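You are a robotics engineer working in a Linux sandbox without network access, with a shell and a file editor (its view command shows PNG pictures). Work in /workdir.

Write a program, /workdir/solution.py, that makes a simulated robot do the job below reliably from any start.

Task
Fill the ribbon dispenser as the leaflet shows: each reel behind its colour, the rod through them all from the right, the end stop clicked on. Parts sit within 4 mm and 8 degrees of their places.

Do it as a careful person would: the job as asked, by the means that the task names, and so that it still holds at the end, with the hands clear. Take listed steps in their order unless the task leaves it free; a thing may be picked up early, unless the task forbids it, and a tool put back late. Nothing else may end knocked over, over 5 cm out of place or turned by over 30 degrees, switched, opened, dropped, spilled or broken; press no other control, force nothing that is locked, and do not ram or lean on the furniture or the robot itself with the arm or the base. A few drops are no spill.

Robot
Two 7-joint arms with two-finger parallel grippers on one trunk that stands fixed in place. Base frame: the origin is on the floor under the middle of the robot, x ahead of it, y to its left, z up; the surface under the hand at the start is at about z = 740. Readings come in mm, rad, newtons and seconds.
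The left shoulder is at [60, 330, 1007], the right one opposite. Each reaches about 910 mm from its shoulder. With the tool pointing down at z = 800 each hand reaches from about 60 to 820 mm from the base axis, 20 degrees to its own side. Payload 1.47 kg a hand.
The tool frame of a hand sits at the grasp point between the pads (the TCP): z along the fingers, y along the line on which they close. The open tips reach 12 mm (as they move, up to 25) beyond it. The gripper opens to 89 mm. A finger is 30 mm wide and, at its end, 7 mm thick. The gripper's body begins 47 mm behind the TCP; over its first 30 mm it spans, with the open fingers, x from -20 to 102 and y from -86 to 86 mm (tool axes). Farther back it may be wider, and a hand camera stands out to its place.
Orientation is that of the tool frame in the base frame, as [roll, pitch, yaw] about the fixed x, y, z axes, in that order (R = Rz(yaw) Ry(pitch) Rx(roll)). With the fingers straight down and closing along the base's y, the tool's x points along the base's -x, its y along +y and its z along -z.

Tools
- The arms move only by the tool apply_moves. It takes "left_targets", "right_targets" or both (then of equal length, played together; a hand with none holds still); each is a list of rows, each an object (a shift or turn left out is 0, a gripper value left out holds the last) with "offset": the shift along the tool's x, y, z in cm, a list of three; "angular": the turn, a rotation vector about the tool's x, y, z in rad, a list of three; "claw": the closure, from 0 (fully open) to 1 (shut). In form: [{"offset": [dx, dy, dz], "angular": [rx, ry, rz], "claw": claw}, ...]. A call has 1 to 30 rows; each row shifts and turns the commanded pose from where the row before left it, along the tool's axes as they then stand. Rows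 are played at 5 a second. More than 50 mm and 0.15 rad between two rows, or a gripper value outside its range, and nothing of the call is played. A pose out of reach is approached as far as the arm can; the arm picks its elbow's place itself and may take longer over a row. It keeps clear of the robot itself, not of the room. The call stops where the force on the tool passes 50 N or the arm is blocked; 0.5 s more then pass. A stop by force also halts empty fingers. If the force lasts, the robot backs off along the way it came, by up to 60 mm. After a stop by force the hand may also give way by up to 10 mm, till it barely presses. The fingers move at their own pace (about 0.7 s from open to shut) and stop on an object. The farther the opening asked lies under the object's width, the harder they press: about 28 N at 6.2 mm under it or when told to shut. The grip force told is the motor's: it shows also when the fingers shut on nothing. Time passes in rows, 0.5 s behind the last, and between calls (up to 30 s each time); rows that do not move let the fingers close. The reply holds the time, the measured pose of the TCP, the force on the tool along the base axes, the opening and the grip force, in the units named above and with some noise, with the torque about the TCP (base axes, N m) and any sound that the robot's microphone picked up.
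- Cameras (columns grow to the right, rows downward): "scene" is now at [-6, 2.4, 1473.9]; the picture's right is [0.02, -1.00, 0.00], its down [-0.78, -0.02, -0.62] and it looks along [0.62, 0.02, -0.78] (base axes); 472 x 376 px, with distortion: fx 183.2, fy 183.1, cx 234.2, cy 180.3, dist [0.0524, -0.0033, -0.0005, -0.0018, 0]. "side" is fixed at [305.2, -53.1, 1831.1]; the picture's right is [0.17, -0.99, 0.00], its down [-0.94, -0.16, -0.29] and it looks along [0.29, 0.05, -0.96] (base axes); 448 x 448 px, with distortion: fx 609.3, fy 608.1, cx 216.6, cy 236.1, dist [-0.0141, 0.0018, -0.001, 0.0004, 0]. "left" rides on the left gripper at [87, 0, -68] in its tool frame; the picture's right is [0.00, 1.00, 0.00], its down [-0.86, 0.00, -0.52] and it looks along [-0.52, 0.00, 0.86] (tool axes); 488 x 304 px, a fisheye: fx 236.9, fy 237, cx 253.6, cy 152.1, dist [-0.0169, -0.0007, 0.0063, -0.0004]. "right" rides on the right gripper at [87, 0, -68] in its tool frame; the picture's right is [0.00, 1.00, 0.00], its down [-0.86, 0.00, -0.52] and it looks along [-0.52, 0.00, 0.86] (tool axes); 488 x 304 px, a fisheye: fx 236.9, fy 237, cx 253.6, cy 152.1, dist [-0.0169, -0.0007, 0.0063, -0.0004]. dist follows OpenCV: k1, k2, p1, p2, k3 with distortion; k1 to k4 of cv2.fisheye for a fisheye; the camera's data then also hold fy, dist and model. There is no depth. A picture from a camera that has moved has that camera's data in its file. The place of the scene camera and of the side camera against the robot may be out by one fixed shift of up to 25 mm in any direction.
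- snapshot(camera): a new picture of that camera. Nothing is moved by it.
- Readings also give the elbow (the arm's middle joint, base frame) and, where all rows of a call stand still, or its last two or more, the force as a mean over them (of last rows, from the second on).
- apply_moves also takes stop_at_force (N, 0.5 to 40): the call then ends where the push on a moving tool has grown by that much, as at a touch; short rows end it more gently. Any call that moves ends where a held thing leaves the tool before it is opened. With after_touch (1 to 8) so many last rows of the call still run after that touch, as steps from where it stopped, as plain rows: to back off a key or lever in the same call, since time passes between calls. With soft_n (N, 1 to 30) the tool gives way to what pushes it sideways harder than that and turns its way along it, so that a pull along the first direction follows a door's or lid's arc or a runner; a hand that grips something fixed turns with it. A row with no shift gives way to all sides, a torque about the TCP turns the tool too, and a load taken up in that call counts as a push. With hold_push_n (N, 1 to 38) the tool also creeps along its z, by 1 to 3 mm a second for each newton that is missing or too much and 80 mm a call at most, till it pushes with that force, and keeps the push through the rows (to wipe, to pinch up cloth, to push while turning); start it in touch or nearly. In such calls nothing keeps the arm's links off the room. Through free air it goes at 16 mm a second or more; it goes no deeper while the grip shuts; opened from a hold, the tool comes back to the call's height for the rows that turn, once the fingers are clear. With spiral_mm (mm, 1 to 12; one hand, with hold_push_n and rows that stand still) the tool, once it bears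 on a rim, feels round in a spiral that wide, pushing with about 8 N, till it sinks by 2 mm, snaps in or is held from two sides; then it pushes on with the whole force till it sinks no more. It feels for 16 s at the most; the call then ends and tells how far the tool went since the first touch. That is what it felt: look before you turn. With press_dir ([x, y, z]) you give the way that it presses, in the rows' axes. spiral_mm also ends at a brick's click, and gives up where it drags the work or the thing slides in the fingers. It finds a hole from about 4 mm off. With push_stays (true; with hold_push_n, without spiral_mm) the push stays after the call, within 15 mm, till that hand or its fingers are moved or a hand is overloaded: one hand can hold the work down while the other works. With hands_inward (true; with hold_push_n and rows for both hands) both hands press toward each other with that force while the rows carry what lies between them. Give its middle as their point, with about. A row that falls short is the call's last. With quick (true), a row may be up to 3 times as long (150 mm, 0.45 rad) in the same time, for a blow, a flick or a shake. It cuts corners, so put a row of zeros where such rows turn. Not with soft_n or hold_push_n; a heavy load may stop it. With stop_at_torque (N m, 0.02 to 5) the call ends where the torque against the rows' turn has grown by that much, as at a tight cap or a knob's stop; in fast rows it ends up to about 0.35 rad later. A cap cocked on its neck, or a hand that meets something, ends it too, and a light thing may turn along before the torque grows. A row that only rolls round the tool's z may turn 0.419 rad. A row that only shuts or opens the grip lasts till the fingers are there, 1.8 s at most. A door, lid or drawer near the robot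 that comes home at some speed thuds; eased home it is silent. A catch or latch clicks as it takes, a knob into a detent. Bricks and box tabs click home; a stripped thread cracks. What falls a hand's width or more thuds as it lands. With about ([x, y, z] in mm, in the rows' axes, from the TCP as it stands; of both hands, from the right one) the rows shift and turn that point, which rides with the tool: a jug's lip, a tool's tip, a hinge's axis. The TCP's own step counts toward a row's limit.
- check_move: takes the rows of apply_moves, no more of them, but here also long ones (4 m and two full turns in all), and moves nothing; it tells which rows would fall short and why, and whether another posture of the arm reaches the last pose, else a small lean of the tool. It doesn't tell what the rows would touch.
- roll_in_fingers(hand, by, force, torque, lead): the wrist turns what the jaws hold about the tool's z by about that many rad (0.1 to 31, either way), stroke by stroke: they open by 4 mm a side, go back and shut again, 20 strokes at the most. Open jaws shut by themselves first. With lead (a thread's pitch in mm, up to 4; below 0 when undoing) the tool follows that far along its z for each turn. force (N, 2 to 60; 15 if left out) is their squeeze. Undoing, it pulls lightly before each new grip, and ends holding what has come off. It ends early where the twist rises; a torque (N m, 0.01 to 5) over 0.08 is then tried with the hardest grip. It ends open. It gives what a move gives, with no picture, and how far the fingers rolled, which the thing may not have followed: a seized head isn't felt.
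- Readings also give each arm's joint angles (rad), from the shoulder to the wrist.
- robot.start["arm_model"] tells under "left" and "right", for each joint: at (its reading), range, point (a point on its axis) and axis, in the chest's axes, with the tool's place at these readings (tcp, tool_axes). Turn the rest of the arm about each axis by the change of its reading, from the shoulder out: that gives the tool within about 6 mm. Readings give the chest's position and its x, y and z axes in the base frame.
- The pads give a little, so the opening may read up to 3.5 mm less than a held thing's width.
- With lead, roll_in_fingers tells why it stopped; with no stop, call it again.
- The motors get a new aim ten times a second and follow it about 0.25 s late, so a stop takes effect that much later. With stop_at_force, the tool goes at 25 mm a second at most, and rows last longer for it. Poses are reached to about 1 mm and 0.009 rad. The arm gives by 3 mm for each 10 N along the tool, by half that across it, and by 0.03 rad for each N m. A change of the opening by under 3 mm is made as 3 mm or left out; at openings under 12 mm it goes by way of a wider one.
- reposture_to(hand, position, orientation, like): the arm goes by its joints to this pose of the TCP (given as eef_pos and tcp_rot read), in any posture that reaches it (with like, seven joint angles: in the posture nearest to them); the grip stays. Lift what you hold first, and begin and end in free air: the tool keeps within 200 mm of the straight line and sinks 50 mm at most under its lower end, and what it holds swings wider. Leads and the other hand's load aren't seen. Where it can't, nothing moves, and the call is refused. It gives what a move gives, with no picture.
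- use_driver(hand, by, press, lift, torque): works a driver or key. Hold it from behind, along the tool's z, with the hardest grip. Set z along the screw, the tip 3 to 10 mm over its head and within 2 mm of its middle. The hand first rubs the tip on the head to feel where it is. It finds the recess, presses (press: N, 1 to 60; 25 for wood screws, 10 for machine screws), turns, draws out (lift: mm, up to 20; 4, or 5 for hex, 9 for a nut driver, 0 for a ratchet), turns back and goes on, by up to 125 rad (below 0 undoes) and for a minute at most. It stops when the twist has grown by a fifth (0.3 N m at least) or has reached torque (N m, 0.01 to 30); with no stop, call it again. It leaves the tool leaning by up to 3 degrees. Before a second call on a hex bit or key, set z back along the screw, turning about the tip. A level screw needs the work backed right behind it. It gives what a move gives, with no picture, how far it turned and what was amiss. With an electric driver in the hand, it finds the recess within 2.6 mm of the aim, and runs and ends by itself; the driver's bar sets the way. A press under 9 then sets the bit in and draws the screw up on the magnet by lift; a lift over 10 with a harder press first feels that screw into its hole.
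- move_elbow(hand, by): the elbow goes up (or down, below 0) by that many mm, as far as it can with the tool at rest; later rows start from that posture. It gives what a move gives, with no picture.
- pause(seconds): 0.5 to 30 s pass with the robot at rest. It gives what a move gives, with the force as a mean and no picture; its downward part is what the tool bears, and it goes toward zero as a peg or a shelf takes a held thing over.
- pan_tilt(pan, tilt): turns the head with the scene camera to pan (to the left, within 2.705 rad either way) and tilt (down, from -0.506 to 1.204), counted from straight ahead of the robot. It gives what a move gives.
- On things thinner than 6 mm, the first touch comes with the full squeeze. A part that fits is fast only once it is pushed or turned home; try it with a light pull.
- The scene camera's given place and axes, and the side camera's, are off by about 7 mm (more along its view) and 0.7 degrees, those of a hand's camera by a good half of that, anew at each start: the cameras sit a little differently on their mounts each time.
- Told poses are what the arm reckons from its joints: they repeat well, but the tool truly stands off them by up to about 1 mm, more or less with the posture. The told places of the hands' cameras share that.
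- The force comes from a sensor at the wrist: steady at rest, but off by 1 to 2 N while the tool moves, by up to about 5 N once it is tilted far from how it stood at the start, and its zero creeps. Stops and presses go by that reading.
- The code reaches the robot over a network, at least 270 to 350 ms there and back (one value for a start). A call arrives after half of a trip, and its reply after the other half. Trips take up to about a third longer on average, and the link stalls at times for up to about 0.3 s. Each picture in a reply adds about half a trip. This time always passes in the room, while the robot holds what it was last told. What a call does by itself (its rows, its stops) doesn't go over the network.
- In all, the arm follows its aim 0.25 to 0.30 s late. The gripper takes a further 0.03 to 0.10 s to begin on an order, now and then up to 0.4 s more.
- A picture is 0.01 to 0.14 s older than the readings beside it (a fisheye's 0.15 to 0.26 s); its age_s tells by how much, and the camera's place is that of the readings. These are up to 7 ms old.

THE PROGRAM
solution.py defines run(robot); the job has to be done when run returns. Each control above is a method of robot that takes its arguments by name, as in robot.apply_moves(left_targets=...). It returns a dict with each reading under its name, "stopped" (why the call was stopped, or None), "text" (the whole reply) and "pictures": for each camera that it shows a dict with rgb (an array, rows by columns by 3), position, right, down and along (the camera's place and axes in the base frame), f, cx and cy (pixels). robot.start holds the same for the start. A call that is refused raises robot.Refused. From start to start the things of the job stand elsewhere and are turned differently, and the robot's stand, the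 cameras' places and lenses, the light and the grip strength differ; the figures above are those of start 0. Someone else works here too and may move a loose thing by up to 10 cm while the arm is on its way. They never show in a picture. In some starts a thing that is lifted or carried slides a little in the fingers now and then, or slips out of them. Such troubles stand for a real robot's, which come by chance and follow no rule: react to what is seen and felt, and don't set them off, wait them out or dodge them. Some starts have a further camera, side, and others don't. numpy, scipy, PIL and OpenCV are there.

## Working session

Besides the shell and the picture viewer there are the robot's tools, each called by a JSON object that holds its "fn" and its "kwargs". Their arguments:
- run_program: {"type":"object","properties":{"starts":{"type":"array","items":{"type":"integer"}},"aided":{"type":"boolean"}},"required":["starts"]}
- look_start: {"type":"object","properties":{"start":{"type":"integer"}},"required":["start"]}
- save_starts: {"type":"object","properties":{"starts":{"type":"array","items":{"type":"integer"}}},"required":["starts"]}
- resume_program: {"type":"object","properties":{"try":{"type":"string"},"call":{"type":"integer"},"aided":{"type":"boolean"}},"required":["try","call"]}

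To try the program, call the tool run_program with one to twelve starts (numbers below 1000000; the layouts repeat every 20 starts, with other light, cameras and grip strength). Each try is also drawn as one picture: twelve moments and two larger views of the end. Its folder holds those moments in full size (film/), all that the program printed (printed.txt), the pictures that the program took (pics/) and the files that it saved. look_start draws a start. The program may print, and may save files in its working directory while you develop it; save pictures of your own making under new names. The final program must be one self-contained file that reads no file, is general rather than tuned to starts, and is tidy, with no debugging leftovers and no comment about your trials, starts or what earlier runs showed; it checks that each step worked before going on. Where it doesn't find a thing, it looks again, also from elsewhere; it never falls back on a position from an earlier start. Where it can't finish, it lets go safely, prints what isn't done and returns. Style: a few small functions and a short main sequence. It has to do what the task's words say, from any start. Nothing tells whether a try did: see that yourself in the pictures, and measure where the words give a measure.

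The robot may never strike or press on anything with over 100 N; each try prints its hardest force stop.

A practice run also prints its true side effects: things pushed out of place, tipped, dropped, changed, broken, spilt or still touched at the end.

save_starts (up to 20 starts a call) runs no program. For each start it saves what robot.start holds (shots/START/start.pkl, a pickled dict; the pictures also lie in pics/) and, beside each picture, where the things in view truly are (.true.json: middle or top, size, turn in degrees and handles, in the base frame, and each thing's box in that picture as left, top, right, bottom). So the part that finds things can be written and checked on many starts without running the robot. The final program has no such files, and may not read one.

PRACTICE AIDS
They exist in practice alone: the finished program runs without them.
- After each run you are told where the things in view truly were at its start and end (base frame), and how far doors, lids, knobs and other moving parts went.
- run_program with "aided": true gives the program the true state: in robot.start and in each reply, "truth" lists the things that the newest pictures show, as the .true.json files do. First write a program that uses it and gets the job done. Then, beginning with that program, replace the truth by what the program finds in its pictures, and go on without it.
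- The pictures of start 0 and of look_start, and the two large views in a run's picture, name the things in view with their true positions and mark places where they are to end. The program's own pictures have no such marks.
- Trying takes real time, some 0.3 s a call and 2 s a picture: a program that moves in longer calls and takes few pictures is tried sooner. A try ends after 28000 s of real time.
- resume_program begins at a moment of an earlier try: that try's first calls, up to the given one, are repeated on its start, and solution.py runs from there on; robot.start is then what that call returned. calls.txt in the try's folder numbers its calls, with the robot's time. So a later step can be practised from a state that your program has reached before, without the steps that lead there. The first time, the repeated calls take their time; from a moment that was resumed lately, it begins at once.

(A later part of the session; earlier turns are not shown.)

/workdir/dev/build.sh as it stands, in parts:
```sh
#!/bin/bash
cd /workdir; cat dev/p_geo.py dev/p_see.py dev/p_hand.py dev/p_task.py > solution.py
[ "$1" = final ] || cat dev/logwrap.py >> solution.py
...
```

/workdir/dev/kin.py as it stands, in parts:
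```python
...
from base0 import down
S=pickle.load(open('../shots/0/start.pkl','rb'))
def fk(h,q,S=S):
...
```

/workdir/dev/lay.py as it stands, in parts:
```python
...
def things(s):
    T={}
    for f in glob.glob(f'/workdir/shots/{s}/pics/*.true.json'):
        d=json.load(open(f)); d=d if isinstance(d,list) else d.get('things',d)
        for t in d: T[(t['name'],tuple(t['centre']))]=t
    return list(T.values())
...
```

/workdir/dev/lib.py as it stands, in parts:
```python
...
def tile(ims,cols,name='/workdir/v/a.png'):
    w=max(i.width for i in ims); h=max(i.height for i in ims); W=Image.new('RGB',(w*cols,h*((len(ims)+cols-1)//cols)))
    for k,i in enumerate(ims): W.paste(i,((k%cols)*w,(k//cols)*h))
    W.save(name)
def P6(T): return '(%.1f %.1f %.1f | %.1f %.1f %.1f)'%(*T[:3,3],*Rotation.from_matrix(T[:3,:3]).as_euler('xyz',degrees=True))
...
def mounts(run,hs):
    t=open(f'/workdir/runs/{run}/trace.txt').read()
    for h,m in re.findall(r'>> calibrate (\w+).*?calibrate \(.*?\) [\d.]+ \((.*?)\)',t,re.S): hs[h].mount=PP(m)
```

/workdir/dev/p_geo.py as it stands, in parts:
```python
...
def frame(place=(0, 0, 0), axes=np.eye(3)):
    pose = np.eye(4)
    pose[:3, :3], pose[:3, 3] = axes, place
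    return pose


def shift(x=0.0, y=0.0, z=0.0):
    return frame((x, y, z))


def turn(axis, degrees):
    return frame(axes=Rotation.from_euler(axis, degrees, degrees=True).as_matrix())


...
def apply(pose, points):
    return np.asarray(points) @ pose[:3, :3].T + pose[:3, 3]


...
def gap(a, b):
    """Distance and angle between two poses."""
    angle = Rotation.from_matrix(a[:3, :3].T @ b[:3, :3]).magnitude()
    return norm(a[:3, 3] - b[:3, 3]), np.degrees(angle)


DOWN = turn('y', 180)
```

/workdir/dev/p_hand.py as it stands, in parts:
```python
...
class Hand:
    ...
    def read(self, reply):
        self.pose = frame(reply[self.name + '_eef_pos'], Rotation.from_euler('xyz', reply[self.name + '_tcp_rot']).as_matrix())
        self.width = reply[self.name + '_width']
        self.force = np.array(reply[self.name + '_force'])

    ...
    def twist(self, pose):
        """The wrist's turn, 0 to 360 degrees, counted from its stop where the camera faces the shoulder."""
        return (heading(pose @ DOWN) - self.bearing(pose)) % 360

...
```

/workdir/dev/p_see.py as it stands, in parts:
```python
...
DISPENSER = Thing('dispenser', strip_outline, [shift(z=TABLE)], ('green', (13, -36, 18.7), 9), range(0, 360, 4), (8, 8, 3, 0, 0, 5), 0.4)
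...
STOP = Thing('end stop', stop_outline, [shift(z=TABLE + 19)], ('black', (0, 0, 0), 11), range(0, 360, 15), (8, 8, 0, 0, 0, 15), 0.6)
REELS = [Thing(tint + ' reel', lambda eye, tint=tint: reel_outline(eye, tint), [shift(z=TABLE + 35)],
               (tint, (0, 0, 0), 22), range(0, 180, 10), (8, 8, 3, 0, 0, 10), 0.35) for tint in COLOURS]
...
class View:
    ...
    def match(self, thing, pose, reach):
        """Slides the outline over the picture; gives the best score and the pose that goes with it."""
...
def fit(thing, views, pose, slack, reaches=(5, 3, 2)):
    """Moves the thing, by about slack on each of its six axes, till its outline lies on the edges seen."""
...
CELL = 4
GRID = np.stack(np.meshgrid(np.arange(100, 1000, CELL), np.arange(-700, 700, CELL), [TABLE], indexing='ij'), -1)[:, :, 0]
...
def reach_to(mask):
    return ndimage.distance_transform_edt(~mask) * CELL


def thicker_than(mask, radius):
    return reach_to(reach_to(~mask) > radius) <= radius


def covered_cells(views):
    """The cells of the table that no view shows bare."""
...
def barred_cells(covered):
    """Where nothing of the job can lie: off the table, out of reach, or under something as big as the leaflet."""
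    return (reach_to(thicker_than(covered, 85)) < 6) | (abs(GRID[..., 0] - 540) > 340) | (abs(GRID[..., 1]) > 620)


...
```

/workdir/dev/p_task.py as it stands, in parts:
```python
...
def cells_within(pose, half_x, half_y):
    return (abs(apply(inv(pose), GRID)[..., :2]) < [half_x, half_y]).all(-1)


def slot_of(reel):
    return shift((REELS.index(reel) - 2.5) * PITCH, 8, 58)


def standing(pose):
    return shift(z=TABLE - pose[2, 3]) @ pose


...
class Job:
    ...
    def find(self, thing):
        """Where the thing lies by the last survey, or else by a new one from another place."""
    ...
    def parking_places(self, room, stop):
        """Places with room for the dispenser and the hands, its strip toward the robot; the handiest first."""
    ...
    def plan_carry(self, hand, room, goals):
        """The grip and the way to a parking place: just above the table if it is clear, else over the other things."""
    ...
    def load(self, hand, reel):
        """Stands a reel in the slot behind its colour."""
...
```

```bash
cd /workdir; ls runs | head -40 | tr '\n' ' '; ls shots | tr '\n' ' '; python - <<'E'
import json,glob
f=sorted(glob.glob('/workdir/shots/5/pics/*.true.json'))
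print(f)
for t in json.load(open(f[-1]))if isinstance(json.load(open(f[-1])),list) else json.load(open(f[-1]))['things']: print({k:v for k,v in t.items() if k in('name','centre','size','yaw')})
E
```

```text
002_start7 003_start7 004_start20 004_start21 004_start22 004_start23 004_start24 004_start25 004_start26 004_start27 004_start28 004_start29 005_start19 005_start8 006_start19 007_start0 007_start1 007_start2 007_start3 008_start0 008_start1 008_start2 008_start3 009_start0 010_start0 011_start1 011_start4 011_start5 012_start10 012_start11 012_start4 012_start5 012_start6 012_start7 012_start8 012_start9 0 1 10 11 12 13 14 15 16 17 18 19 2 3 4 5 6 7 8 9 ['/workdir/shots/5/pics/000_left.true.json', '/workdir/shots/5/pics/000_right.true.json', '/workdir/shots/5/pics/000_scene.true.json', '/workdir/shots/5/pics/000_side.true.json']
{'name': 'ribbon dispenser', 'centre': [605.0, 75.0, 780.0], 'size': [177.0, 105.0, 80.0], 'yaw': -38.0}
{'name': 'pink satin reel', 'centre': [641.0, 348.0, 775.0], 'size': [56.0, 56.0, 20.0], 'yaw': 82.0}
{'name': 'yellow satin reel', 'centre': [633.0, 294.0, 775.0], 'size': [56.0, 56.0, 20.0], 'yaw': 82.0}
{'name': 'red satin reel', 'centre': [626.0, 240.0, 775.0], 'size': [56.0, 56.0, 20.0], 'yaw': 82.0}
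{'name': 'purple satin reel', 'centre': [607.0, -80.0, 775.0], 'size': [56.0, 56.0, 20.0], 'yaw': 82.0}
{'name': 'green satin reel', 'centre': [600.0, -135.0, 775.0], 'size': [56.0, 56.0, 20.0], 'yaw': 82.0}
{'name': 'blue satin reel', 'centre': [593.0, -189.0, 775.0], 'size': [56.0, 56.0, 20.0], 'yaw': 83.0}
{'name': 'dispenser rod', 'centre': [392.0, -156.0, 768.0], 'size': [22.0, 22.0, 212.0], 'yaw': 26.0}
{'name': 'end stop', 'centre': [427.0, 265.0, 759.0], 'size': [22.0, 22.0, 22.0], 'yaw': 149.0}
{'name': 'rod rest', 'centre': [389.0, -151.0, 755.0], 'size': [220.0, 44.0, 30.0], 'yaw': -64.0}
{'name': 'cap rest', 'centre': [427.0, 264.0, 746.0], 'size': [44.0, 44.0, 12.0], 'yaw': -120.0}
{'name': 'reel holder', 'centre': [600.0, -135.0, 746.0], 'size': [170.0, 70.0, 12.0], 'yaw': -98.0}
{'name': 'reel holder', 'centre': [633.0, 294.0, 746.0], 'size': [170.0, 70.0, 12.0], 'yaw': -98.0}
```

```bash
cd /workdir/dev; python lay.py; sed -n 24,140p ../runs/012_start11/trace.txt | grep -v "apply\|snap" | cut -c1-150
```

```text
    best_fix dispenser (542.0 82.0 747.5 | 0.00 0.00 -0.84)
    best_fix dispenser (542.0 82.0 747.5 | 0.00 0.00 -0.84)
>> find end stop
    best_fix end stop (377.4 227.6 759.0 | 0.00 0.00 69.23)
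>> parking_places
>> plan_carry left
>> reach_for left dispenser
>> find dispenser
    best_fix dispenser (542.0 82.0 747.5 | 0.00 0.00 -0.84)
    fit dispenser (547.5 78.9 746.2 | 0.00 0.00 -1.07) 0.95/91
    fit dispenser (546.9 78.5 747.1 | 0.00 0.00 -1.14) 0.84/81
    fit dispenser (545.7 77.5 746.3 | 0.00 0.00 -1.32) 0.50/48
    best_fix dispenser None
!! FAILED in reach_for the dispenser is no longer where it was
>> park
>> find dispenser
>> survey
    best_fix dispenser (540.5 82.3 735.1 | 0.00 0.00 -0.68)
    best_fix dispenser (540.5 82.3 735.1 | 0.00 0.00 -0.68)
>> find end stop
    best_fix end stop (377.3 227.8 759.0 | 0.00 0.00 68.12)
>> parking_places
>> plan_carry left
>> reach_for left dispenser
>> find dispenser
    best_fix dispenser (540.5 82.3 735.1 | 0.00 0.00 -0.68)
    fit dispenser (547.4 78.9 746.2 | 0.00 0.00 -1.04) 0.96/92
    fit dispenser (546.6 78.4 746.7 | 0.00 0.00 -1.14) 0.86/83
    fit dispenser (545.8 77.8 746.5 | 0.00 0.00 -1.33) 0.50/48
    best_fix dispenser None
!! FAILED in reach_for the dispenser is no longer where it was
>> park
>> find dispenser
>> survey
    best_fix dispenser (540.4 82.3 735.0 | 0.00 0.00 -0.75)
    best_fix dispenser (540.4 82.3 735.0 | 0.00 0.00 -0.75)
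>> find end stop
    best_fix end stop (377.3 227.4 759.0 | 0.00 0.00 67.35)
>> parking_places
!! FAILED in parking_places there is no room for the dispenser
>> park
>> find dispenser
>> survey
    best_fix dispenser (542.2 81.8 747.6 | 0.00 0.00 -0.80)
    best_fix dispenser (542.2 81.8 747.6 | 0.00 0.00 -0.80)
>> find end stop
    best_fix end stop (377.4 227.7 759.0 | 0.00 0.00 67.62)
>> parking_places
!! FAILED in parking_places there is no room for the dispenser
>> park
>> find dispenser
>> survey
```

View /workdir/v/a.png

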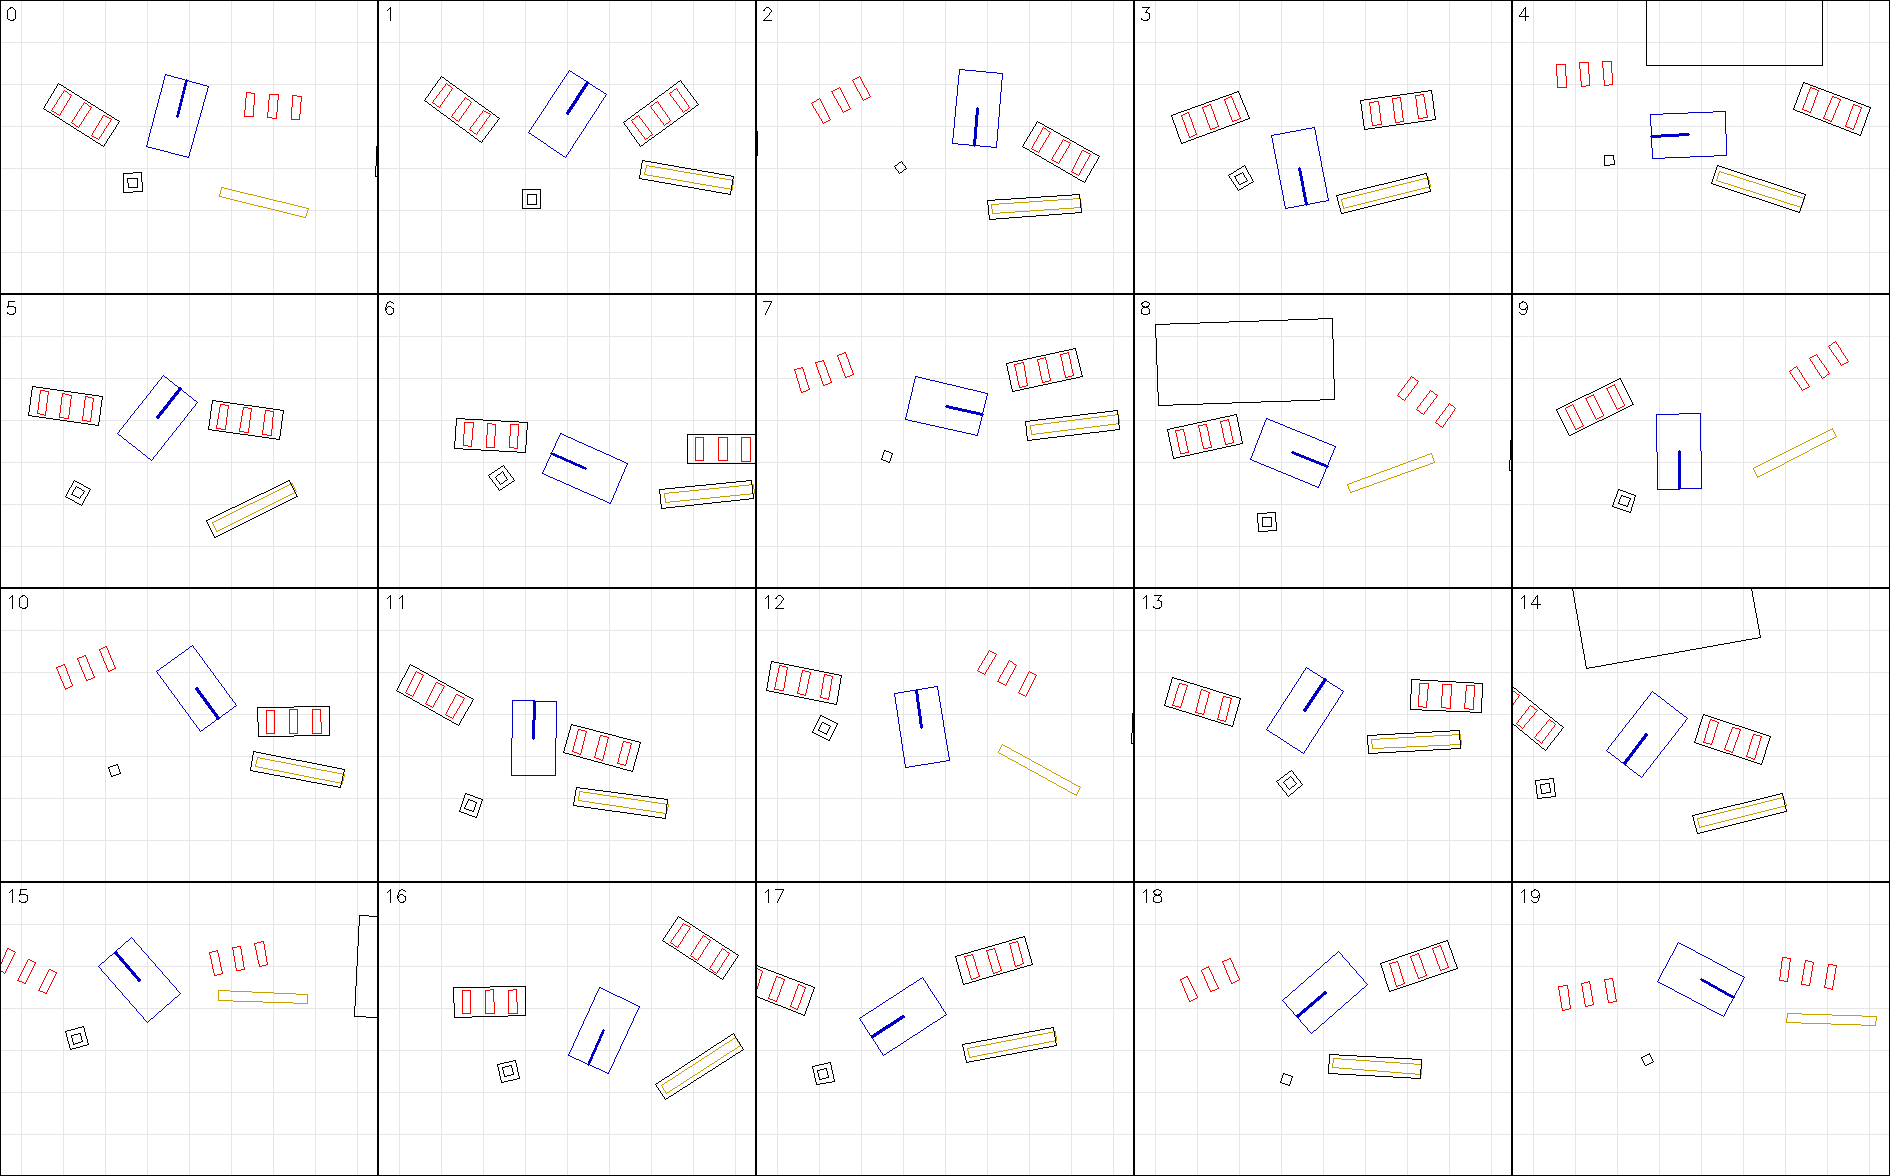

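```bash
cd /workdir/dev; cat > t14.py <<'E'
from lib import *
import lay
exec(open('p_hand.py').read()+open('p_task.py').read())
S=pickle.load(open('../shots/0/start.pkl','rb'))
class Rb: start=S
ims=[]
for run in sys.argv[1:]:
    L,hs=load(run); j=Job(Rb); j.views=[e['view'] for e in L[:6]]; j.covered=covered_cells(j.views); j.barred=barred_cells(j.covered); t0=time.time()
    j.dispenser=standing(j.find(DISPENSER)); room = reach_to(thicker_than(j.covered & ~cells_within(j.dispenser, 118, 68), 10)); goals=j.parking_places(room,j.find(STOP))
    hand=j.left if j.dispenser[1,3]>0 else j.right
    hold,way,goal=j.plan_carry(hand,room,goals)
    print(run,P6(j.dispenser),P6(goal),len(goals),hand.name,[round(hand.twist(w)) for w in way],round(way[0][2,3]-782.5),round(time.time()-t0,1),any(np.all(np.less(gap(g, j.dispenser), (12, 7))) for g in goals[:80]))
    im=np.dstack([(room>0)*200+55*~j.covered]*3).astype(np.uint8); im[j.barred]=(160,0,0)
    im=cv2.resize(im,None,fx=3,fy=3,interpolation=cv2.INTER_NEAREST)
    def box(P,a,b,c): 
        q=(apply(P,[(a,b,0),(a,-b,0),(-a,-b,0),(-a,b,0)])[:,:2]-GRID[0,0,:2])/CELL*3+1; cv2.polylines(im,[q[:,::-1].astype(np.int32)],True,c)
    for t in lay.things(int(run.split('start')[1])%20):
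        if 'rest' in t['name'] or 'holder' in t['name']: box(shift(*t['centre'])@turn('z',t['yaw']),t['size'][0]/2,t['size'][1]/2,(255,140,0))
    for w,c in zip([j.dispenser@hold]+way,[(0,0,255),(0,160,160),(0,160,160),(0,160,0)]): box(w@inv(hold),88,52,c)
    ims.append(Image.fromarray(im[::-1,::-1][150:540,230:820]))
tile(ims,3)
E
python t14.py 012_start{4,5,6,7,8,9,10,11} 008_start{0,1,2,3}
```

```text
012_start4 (575.7 34.8 740.0 | 0.0 0.0 91.0) (568.0 76.0 740.0 | 0.0 0.0 -90.0) 221 left [118, 296, 296] 10 1.8 False
012_start5 (605.6 74.3 740.0 | 0.0 0.0 -37.5) (496.0 28.0 740.0 | 0.0 0.0 -90.0) 567 left [176, 124, 124] 10 2.8 False
012_start6 (486.1 -44.4 740.0 | 0.0 0.0 65.7) (484.0 -32.0 740.0 | 0.0 0.0 -90.0) 452 right [210, 55, 55] 10 1.4 False
012_start7 (631.3 -6.6 740.0 | 0.0 0.0 -102.7) (520.0 -20.0 740.0 | 0.0 0.0 -90.0) 539 right [224, 236, 236] 10 1.9 False
012_start8 (524.9 71.6 740.0 | 0.0 0.0 -111.4) (508.0 64.0 740.0 | 0.0 0.0 -90.0) 156 left [99, 120, 120] 10 1.9 True
012_start9 (528.4 53.0 740.0 | 0.0 0.0 -178.4) (508.0 28.0 740.0 | 0.0 0.0 -90.0) 485 left [216, 304, 304] 10 1.6 False
012_start10 (663.2 -18.9 740.0 | 0.0 0.0 -143.6) (520.0 16.0 740.0 | 0.0 0.0 -90.0) 636 right [180, 234, 234] 10 2.2 False
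012_start11 (542.0 82.0 740.0 | 0.0 0.0 -0.8) (568.0 112.0 740.0 | 0.0 0.0 -100.0) 7 left [201, 103, 103] 10 2.8 False
008_start0 (624.8 26.7 740.0 | 0.0 0.0 -14.7) (568.0 4.0 740.0 | 0.0 0.0 -90.0) 77 left [197, 122, 122] 10 2.1 False
008_start1 (633.4 -2.1 740.0 | 0.0 0.0 -32.9) (580.0 16.0 740.0 | 0.0 0.0 -90.0) 129 right [293, 237, 237] 10 2.0 False
008_start2 (636.1 -77.3 740.0 | 0.0 0.0 174.7) (520.0 -44.0 740.0 | 0.0 0.0 -90.0) 164 right [144, 239, 239] 10 1.6 False
008_start3 (499.5 58.8 740.0 | 0.0 0.0 -168.9) (544.0 28.0 740.0 | 0.0 0.0 -90.0) 185 left [224, 302, 302] 10 2.3 False
```

View /workdir/v/a.png

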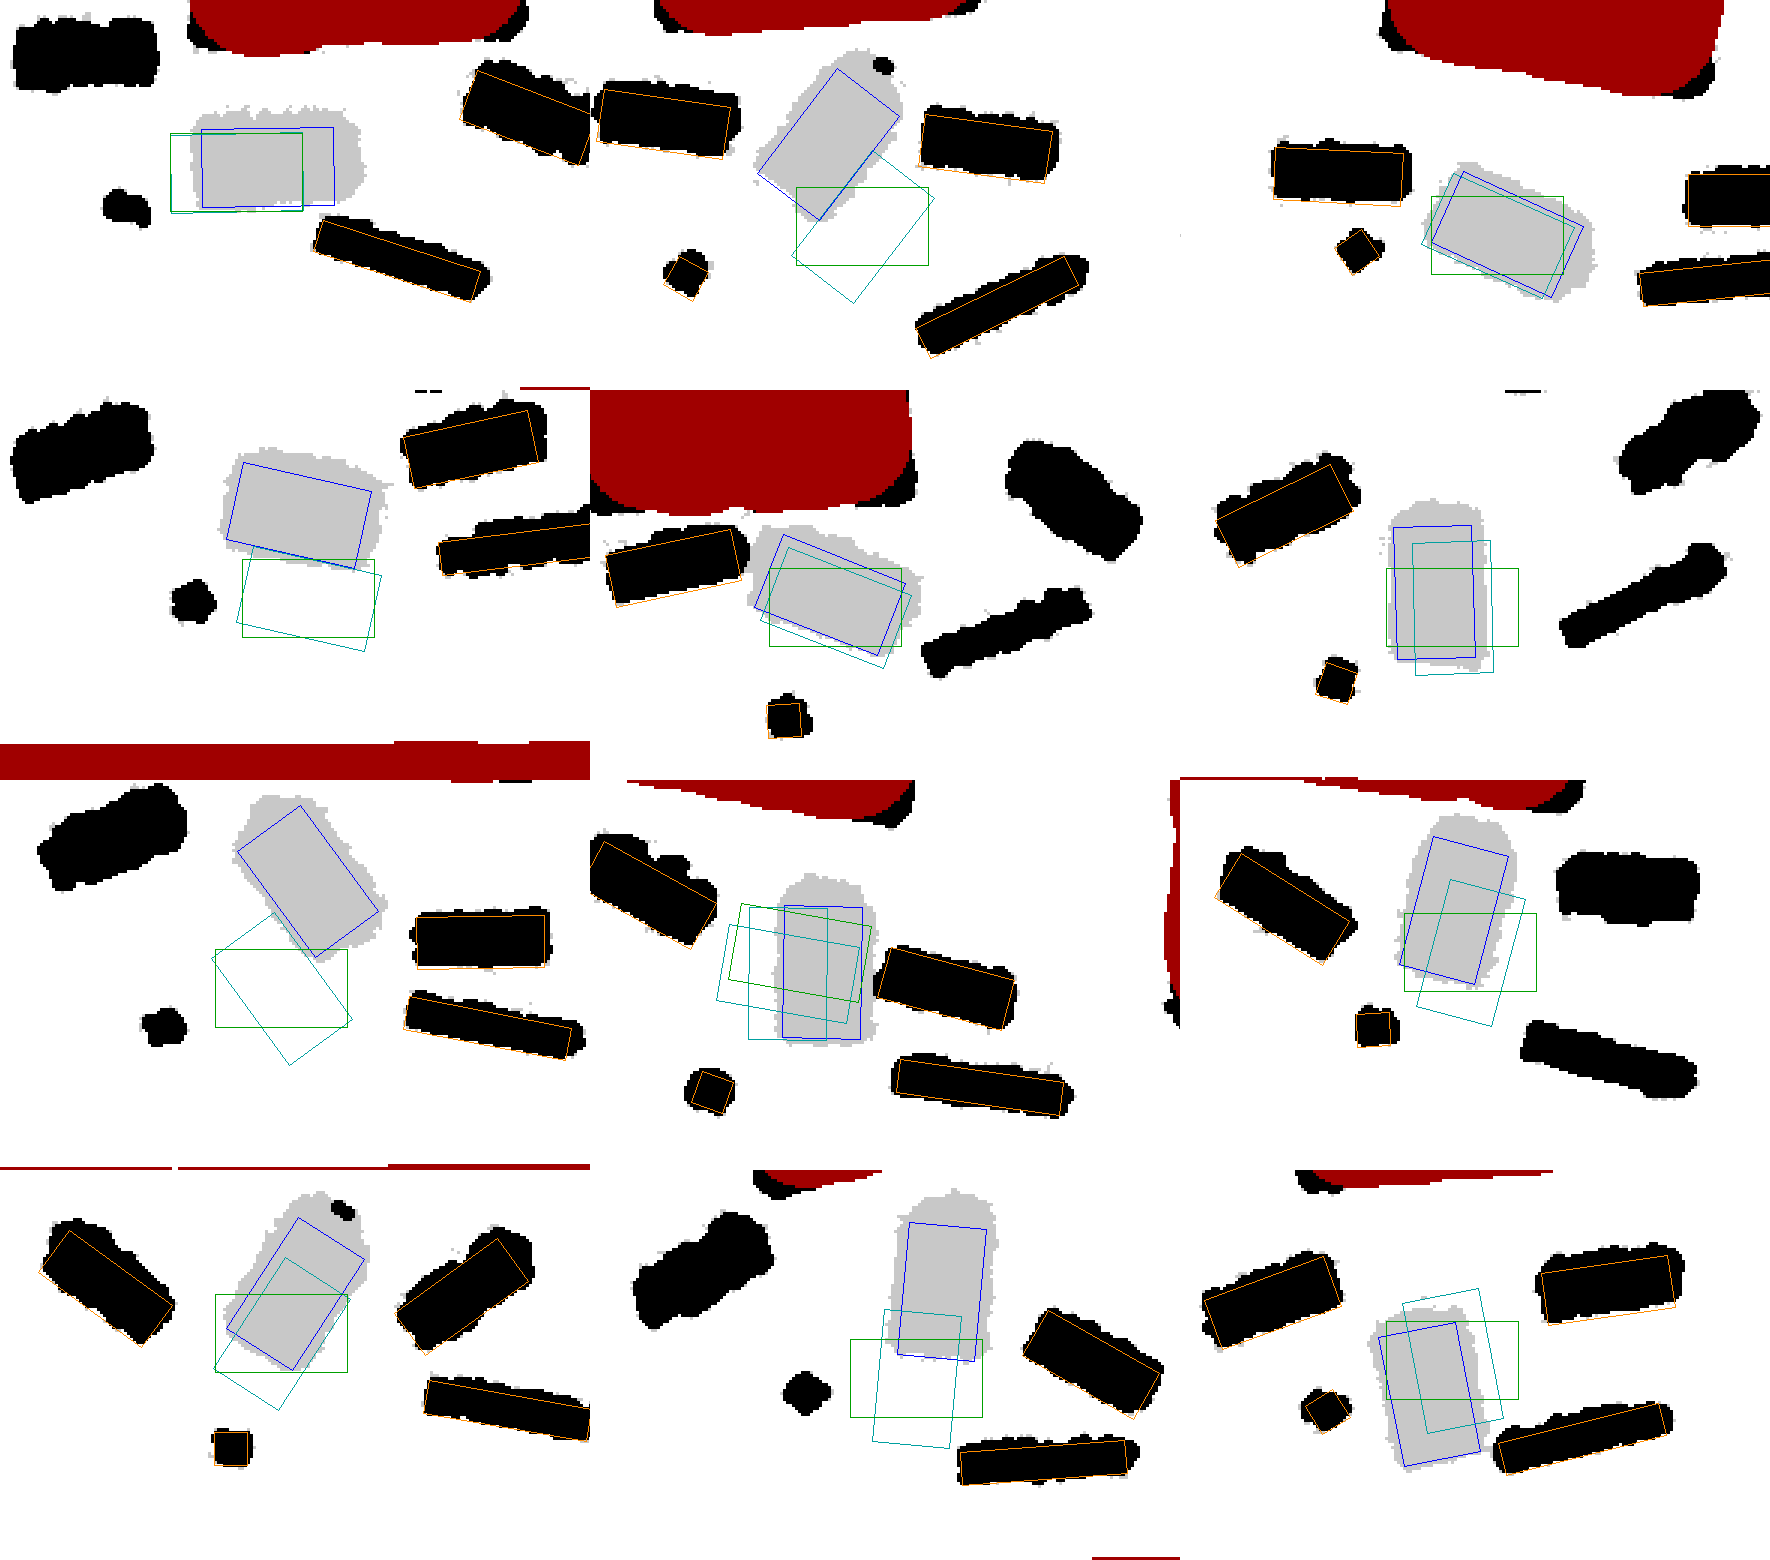

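```bash
cd /workdir/dev; cat > t26.py <<'E'
from lib import *
exec(open('p_hand.py').read()+open('p_task.py').read())
for run in sys.argv[1:]:
    L,hs=load(run); mounts(run,hs); state={}
    for i,e in enumerate(L):
        for t in e['read'].get('truth',[]): state[t['name']]=t
        if not e['tag'].startswith('inspect') : continue
        v=e['view']; d=[t for n,t in state.items() if n.startswith('ribbon disp')][0]
        if e['last'][e['cam']+'_eef_pos'][2]<925 or e['last'][e['cam']+'_eef_pos'][2]>935: continue
        D=shift(*d['centre'])@turn('z',d['yaw'])@shift(z=-40)
        f=fit(DISPENSER,[v],v.match(DISPENSER,D,16)[1],(5,5,0,0,0,3)); D=f.pose; out=[]
        for r in REELS:
            t=[t for n,t in state.items() if n.startswith(r.name.split()[0])][0]; there=norm(np.array(t['centre'])-(D@slot_of(r))[:3,3])<5
            g=fit(r,[v],D@slot_of(r),(2,2,0,0,0,2)); out.append('%s%2d/%.1f/%.1f'%('+' if there else '-',g.count,*gap(g.pose,D@slot_of(r))))
        if any(o[0]=='+' for o in out): print(run[4:],i,e['cam'][0],int(e['last'][e['cam']+'_width']),*out)
E
python t26.py 012_start{4,5,6,7,9,10,11} | awk 'NR%2==1 || $4>60'
cat > t27.py <<'E'
from lib import *
exec(open('p_hand.py').read()+open('p_task.py').read())
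for run in sys.argv[1:]:
    L,hs=load(run); mounts(run,hs); n=0
    for i,e in enumerate(L):
        if e['cam']=='left' and 18<e['last']['left_width']<25 and n<4:
            r=e['last']; P=frame(r['left_eef_pos'],Rotation.from_euler('xyz',r['left_tcp_rot']).as_matrix()); n+=1
            held=inv(shift(-8,0,18.5)@DOWN); out=[]
            for dx,dz in ((0,0),(4,0),(-4,0),(0,4),(0,-4)):
                f=fit(STOP,[e['view']],P@held@shift(dx,0,dz),(5,0.5,5,0,4,1),(8,5,3,2)); q=inv(held)@inv(P)@f.pose
                out.append('%2d(%.1f %.1f %.1f)'%(f.count,*q[:3,3]))
            t=[t for t in e['read']['truth'] if t['name']=='end stop']
            print(run[4:],i,e['tag'][:7],*out,'true',np.round(apply(inv(P@held),t[0]['centre']),1) if t else None)
E
python t27.py 012_start{5,6,7,8,9,10,11}
```

```text
start4 45 r 88 +21/0.5/0.3 +17/0.7/0.2 +53/0.4/0.3 - 0/0.0/0.0 - 0/0.0/0.0 - 0/0.0/0.0
start4 71 r 55 + 0/0.0/0.0 + 0/0.0/0.0 - 1/4.5/0.0 - 0/0.0/0.0 +27/0.7/1.5 +30/1.2/0.5
start4 86 r 55 + 0/0.0/0.0 + 0/0.0/0.0 - 0/0.0/0.0 - 0/0.0/0.0 - 1/1.1/0.0 +30/1.2/0.3
start5 44 r 88 +20/0.3/0.2 +12/0.4/0.1 +48/0.2/0.1 - 0/0.0/0.0 - 0/0.0/0.0 - 0/0.0/0.0
start5 84 l 22 +30/2.1/0.6 +31/1.1/1.3 +26/1.4/1.0 +23/1.8/0.6 +12/3.1/0.3 + 0/0.0/0.0
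start6 35 r 88 +21/0.5/0.1 +15/0.3/0.2 +46/0.3/0.1 - 0/0.0/0.0 - 0/0.0/0.0 - 0/0.0/0.0
start6 71 l 0 +29/2.4/0.7 +27/2.2/0.9 +23/2.0/1.3 +21/1.7/0.8 +12/0.5/0.3 + 0/0.0/0.0
start7 36 r 88 +21/0.3/0.2 +15/0.2/0.1 +51/0.1/0.1 - 0/0.0/0.0 - 0/0.0/0.0 - 0/0.0/0.0
start7 69 l 21 +27/1.0/1.0 +27/1.0/0.6 +22/1.2/1.2 +20/0.7/0.4 + 6/0.6/0.1 + 0/0.0/0.0
start7 93 l 21 +25/0.8/0.5 +29/0.9/0.6 +22/1.2/0.9 +22/0.7/0.5 + 9/0.7/0.0 + 0/0.0/0.0
start7 117 l 21 +28/0.9/0.5 +30/0.8/0.5 +21/1.1/0.4 +22/0.8/0.3 + 8/0.7/0.0 + 0/0.0/0.0
start9 34 r 88 +21/1.2/0.1 +18/0.8/0.4 +59/0.8/0.3 - 0/0.0/0.0 - 0/0.0/0.0 - 0/0.0/0.0
start9 69 l 22 +29/1.8/1.0 +34/0.7/0.7 +24/0.6/1.0 +24/1.1/0.9 +13/0.0/0.1 + 0/0.0/0.0
start9 93 l 22 +29/2.0/1.0 +29/1.1/0.9 +24/0.4/0.6 +23/1.1/0.5 +11/0.4/0.0 + 0/0.0/0.0
start10 34 r 88 +21/0.2/0.2 +15/0.1/0.5 +52/0.3/0.1 - 0/0.0/0.0 - 0/0.0/0.0 - 0/0.0/0.0
start10 60 r 56 + 0/0.0/0.0 + 0/0.0/0.0 - 0/0.0/0.0 - 0/0.0/0.0 +30/1.4/1.2 +29/0.8/1.3
start10 85 l 22 +28/2.2/0.9 +29/1.1/0.6 +24/1.8/1.2 +25/1.8/1.2 +12/0.4/0.4 + 0/0.0/0.0
start11 64 r 89 +21/0.5/0.1 +15/1.0/0.6 +50/0.5/0.0 - 0/0.0/0.0 - 0/0.0/0.0 - 0/0.0/0.0
start11 90 r 56 + 0/0.0/0.0 + 2/0.7/0.1 - 0/0.0/0.0 - 0/0.0/0.0 +27/1.2/1.4 +28/1.3/1.2
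start11 125 l 21 +29/1.4/0.6 +28/1.4/1.1 - 1/2.1/0.0 +56/0.3/0.1 + 9/0.7/0.0 + 0/0.0/0.0
start11 131 l 21 +28/0.5/0.4 +26/0.9/0.9 - 1/3.0/0.0 +55/0.2/0.1 +11/0.4/0.1 + 1/0.7/0.0
start5 84 inspect 53(-0.2 1.4 -0.6) 55(0.2 1.4 -0.9) 53(-0.7 1.4 -0.2) 54(-0.3 1.4 -0.5) 53(0.4 1.5 -1.1) true [-2.2  0.3  0.1]
start5 85 line_up 54(0.2 1.5 -0.2) 55(0.6 1.5 -0.6) 54(-0.1 1.5 0.0) 54(-0.0 1.5 -0.0) 55(0.6 1.5 -0.6) true [-2.1  0.2  1.3]
start5 86 line_up 56(-0.2 1.4 -0.1) 56(0.0 1.4 -0.3) 56(-0.7 1.4 0.4) 56(-0.5 1.4 0.2) 56(0.1 1.4 -0.4) true [-1.9 -0.3  1.2]
start5 87 line_up 55(-0.5 1.2 -0.6) 55(-0.4 1.2 -0.7) 55(-1.0 1.2 -0.0) 55(-0.6 1.2 -0.4) 55(-0.1 1.2 -1.0) true [-2.2 -0.2  0.2]
start6 68 inspect 52(-0.7 1.1 -0.8) 51(-0.5 1.1 -1.0) 52(-1.3 1.1 -0.3) 52(-0.8 1.1 -0.8) 53(-0.0 1.1 -1.5) true [-2.8  0.6  0.7]
start6 69 line_up 53(-0.8 0.9 -0.4) 52(-0.8 0.9 -0.4) 52(-1.4 0.9 0.2) 52(-1.1 0.9 -0.1) 51(-0.4 0.9 -0.8) true [-3.1  0.1  0.5]
start6 70 line_up 50(-0.8 1.2 -0.5) 51(-0.8 1.2 -0.5) 50(-1.4 1.2 0.1) 50(-1.0 1.2 -0.2) 51(-0.2 1.2 -1.1) true [-3.   0.8  0.3]
start7 69 inspect 53(0.4 1.0 -0.6) 52(0.8 1.0 -1.0) 50(0.2 1.0 -0.4) 53(0.1 1.0 -0.3) 52(1.0 1.1 -1.2) true [-2.3  0.2  0.8]
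start7 70 line_up 53(-0.2 1.3 -0.2) 53(0.1 1.3 -0.4) 53(-0.8 1.3 0.4) 53(-0.6 1.3 0.3) 53(0.2 1.3 -0.6) true [-2.7 -0.3  0.3]
start7 71 line_up 49(0.3 1.2 -0.8) 48(0.8 1.2 -1.3) 48(-0.0 1.2 -0.5) 48(0.2 1.3 -0.7) 49(0.9 1.2 -1.3) true [-2.1 -0.   0.1]
start7 81 inspect 53(0.5 1.1 -1.2) 52(1.5 1.1 -2.2) 54(0.2 1.1 -1.0) 54(0.5 1.1 -1.2) 53(1.5 1.1 -2.2) true [-2.5  0.1  0.3]
start8 68 inspect 54(0.0 -0.5 -1.6) 55(0.6 -0.5 -2.1) 54(-0.4 -0.5 -1.3) 54(0.1 -0.5 -1.7) 55(0.8 -0.5 -2.3) true [-1.5 -0.7 -0.4]
start8 69 line_up 52(-0.0 0.1 -1.2) 51(0.4 0.1 -1.5) 52(-0.4 0.1 -0.8) 51(0.0 0.1 -1.2) 51(0.6 0.1 -1.7) true [-2.5  0.1 -0.4]
start8 70 line_up 49(-0.5 -0.4 -1.1) 49(-0.3 -0.4 -1.3) 50(-1.1 -0.4 -0.6) 49(-0.4 -0.4 -1.2) 48(0.2 -0.4 -1.7) true [-2.5 -0.6  0.1]
start8 80 inspect 53(0.3 -0.5 -1.2) 53(0.8 -0.5 -1.8) 53(-0.2 -0.5 -0.9) 53(0.2 -0.5 -1.2) 53(0.9 -0.5 -1.8) true [-1.9 -0.5 -0.6]
start9 69 inspect 55(-1.2 -0.0 -1.2) 55(-1.1 -0.0 -1.4) 55(-1.9 -0.0 -0.6) 54(-1.2 -0.0 -1.2) 55(-0.4 0.0 -2.0) true [-1.5 -0.4 -0.6]
start9 70 line_up 54(-1.2 0.0 -1.2) 54(-1.1 0.0 -1.3) 54(-1.8 0.0 -0.6) 54(-1.2 0.0 -1.2) 54(-0.6 0.1 -1.8) true [-1.7 -0.  -0.1]
start9 71 line_up 52(-1.2 -0.1 -1.3) 53(-1.2 -0.1 -1.3) 53(-2.0 -0.1 -0.6) 53(-1.2 -0.1 -1.3) 54(-0.7 -0.1 -1.9) true [-2.2 -0.5 -0.1]
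start9 81 inspect 55(-0.2 -0.1 -1.6) 55(0.1 -0.1 -1.8) 55(-0.7 -0.1 -1.1) 55(-0.1 -0.1 -1.6) 55(0.5 -0.0 -2.2) true [-1.3 -0.4 -0.1]
start10 85 inspect 53(-0.2 -0.3 -1.3) 54(0.4 -0.3 -1.8) 54(-0.7 -0.3 -0.9) 53(-0.1 -0.3 -1.3) 53(0.6 -0.3 -2.0) true [-2.   0.3  0.4]
start10 86 line_up 50(-0.1 -0.6 -1.0) 51(0.3 -0.6 -1.4) 50(-0.7 -0.6 -0.5) 50(-0.2 -0.6 -1.0) 51(0.6 -0.6 -1.8) true [-1.6 -0.4  0.2]
start10 87 line_up 53(-0.4 -0.3 -1.2) 53(-0.2 -0.3 -1.4) 54(-1.0 -0.3 -0.7) 53(-0.4 -0.3 -1.1) 53(0.2 -0.3 -1.7) true [-1.5 -0.3 -0.2]
start11 125 inspect 55(-0.8 -1.2 0.0) 54(-0.7 -1.2 -0.1) 55(-1.3 -1.2 0.5) 55(-1.0 -1.2 0.2) 55(-0.5 -1.2 -0.2) true [-2.3 -1.2  0.3]
start11 126 line_up 53(-1.0 -0.6 0.3) 53(-0.9 -0.6 0.2) 54(-1.6 -0.6 0.9) 54(-1.4 -0.6 0.7) 53(-0.7 -0.6 0.1) true [-1.6 -0.5  0.6]
start11 127 line_up 54(-0.7 -0.9 0.1) 54(-0.6 -0.9 -0.0) 55(-1.2 -0.9 0.5) 54(-1.0 -0.9 0.3) 54(-0.4 -0.9 -0.2) true [-2.1 -0.7  0.3]
start11 128 inspect 50(-0.7 -1.0 -0.3) 50(-0.6 -1.0 -0.5) 50(-1.2 -1.0 0.1) 51(-0.9 -1.0 -0.1) 51(-0.3 -1.0 -0.7) true [-2.1 -1.   0.6]
```

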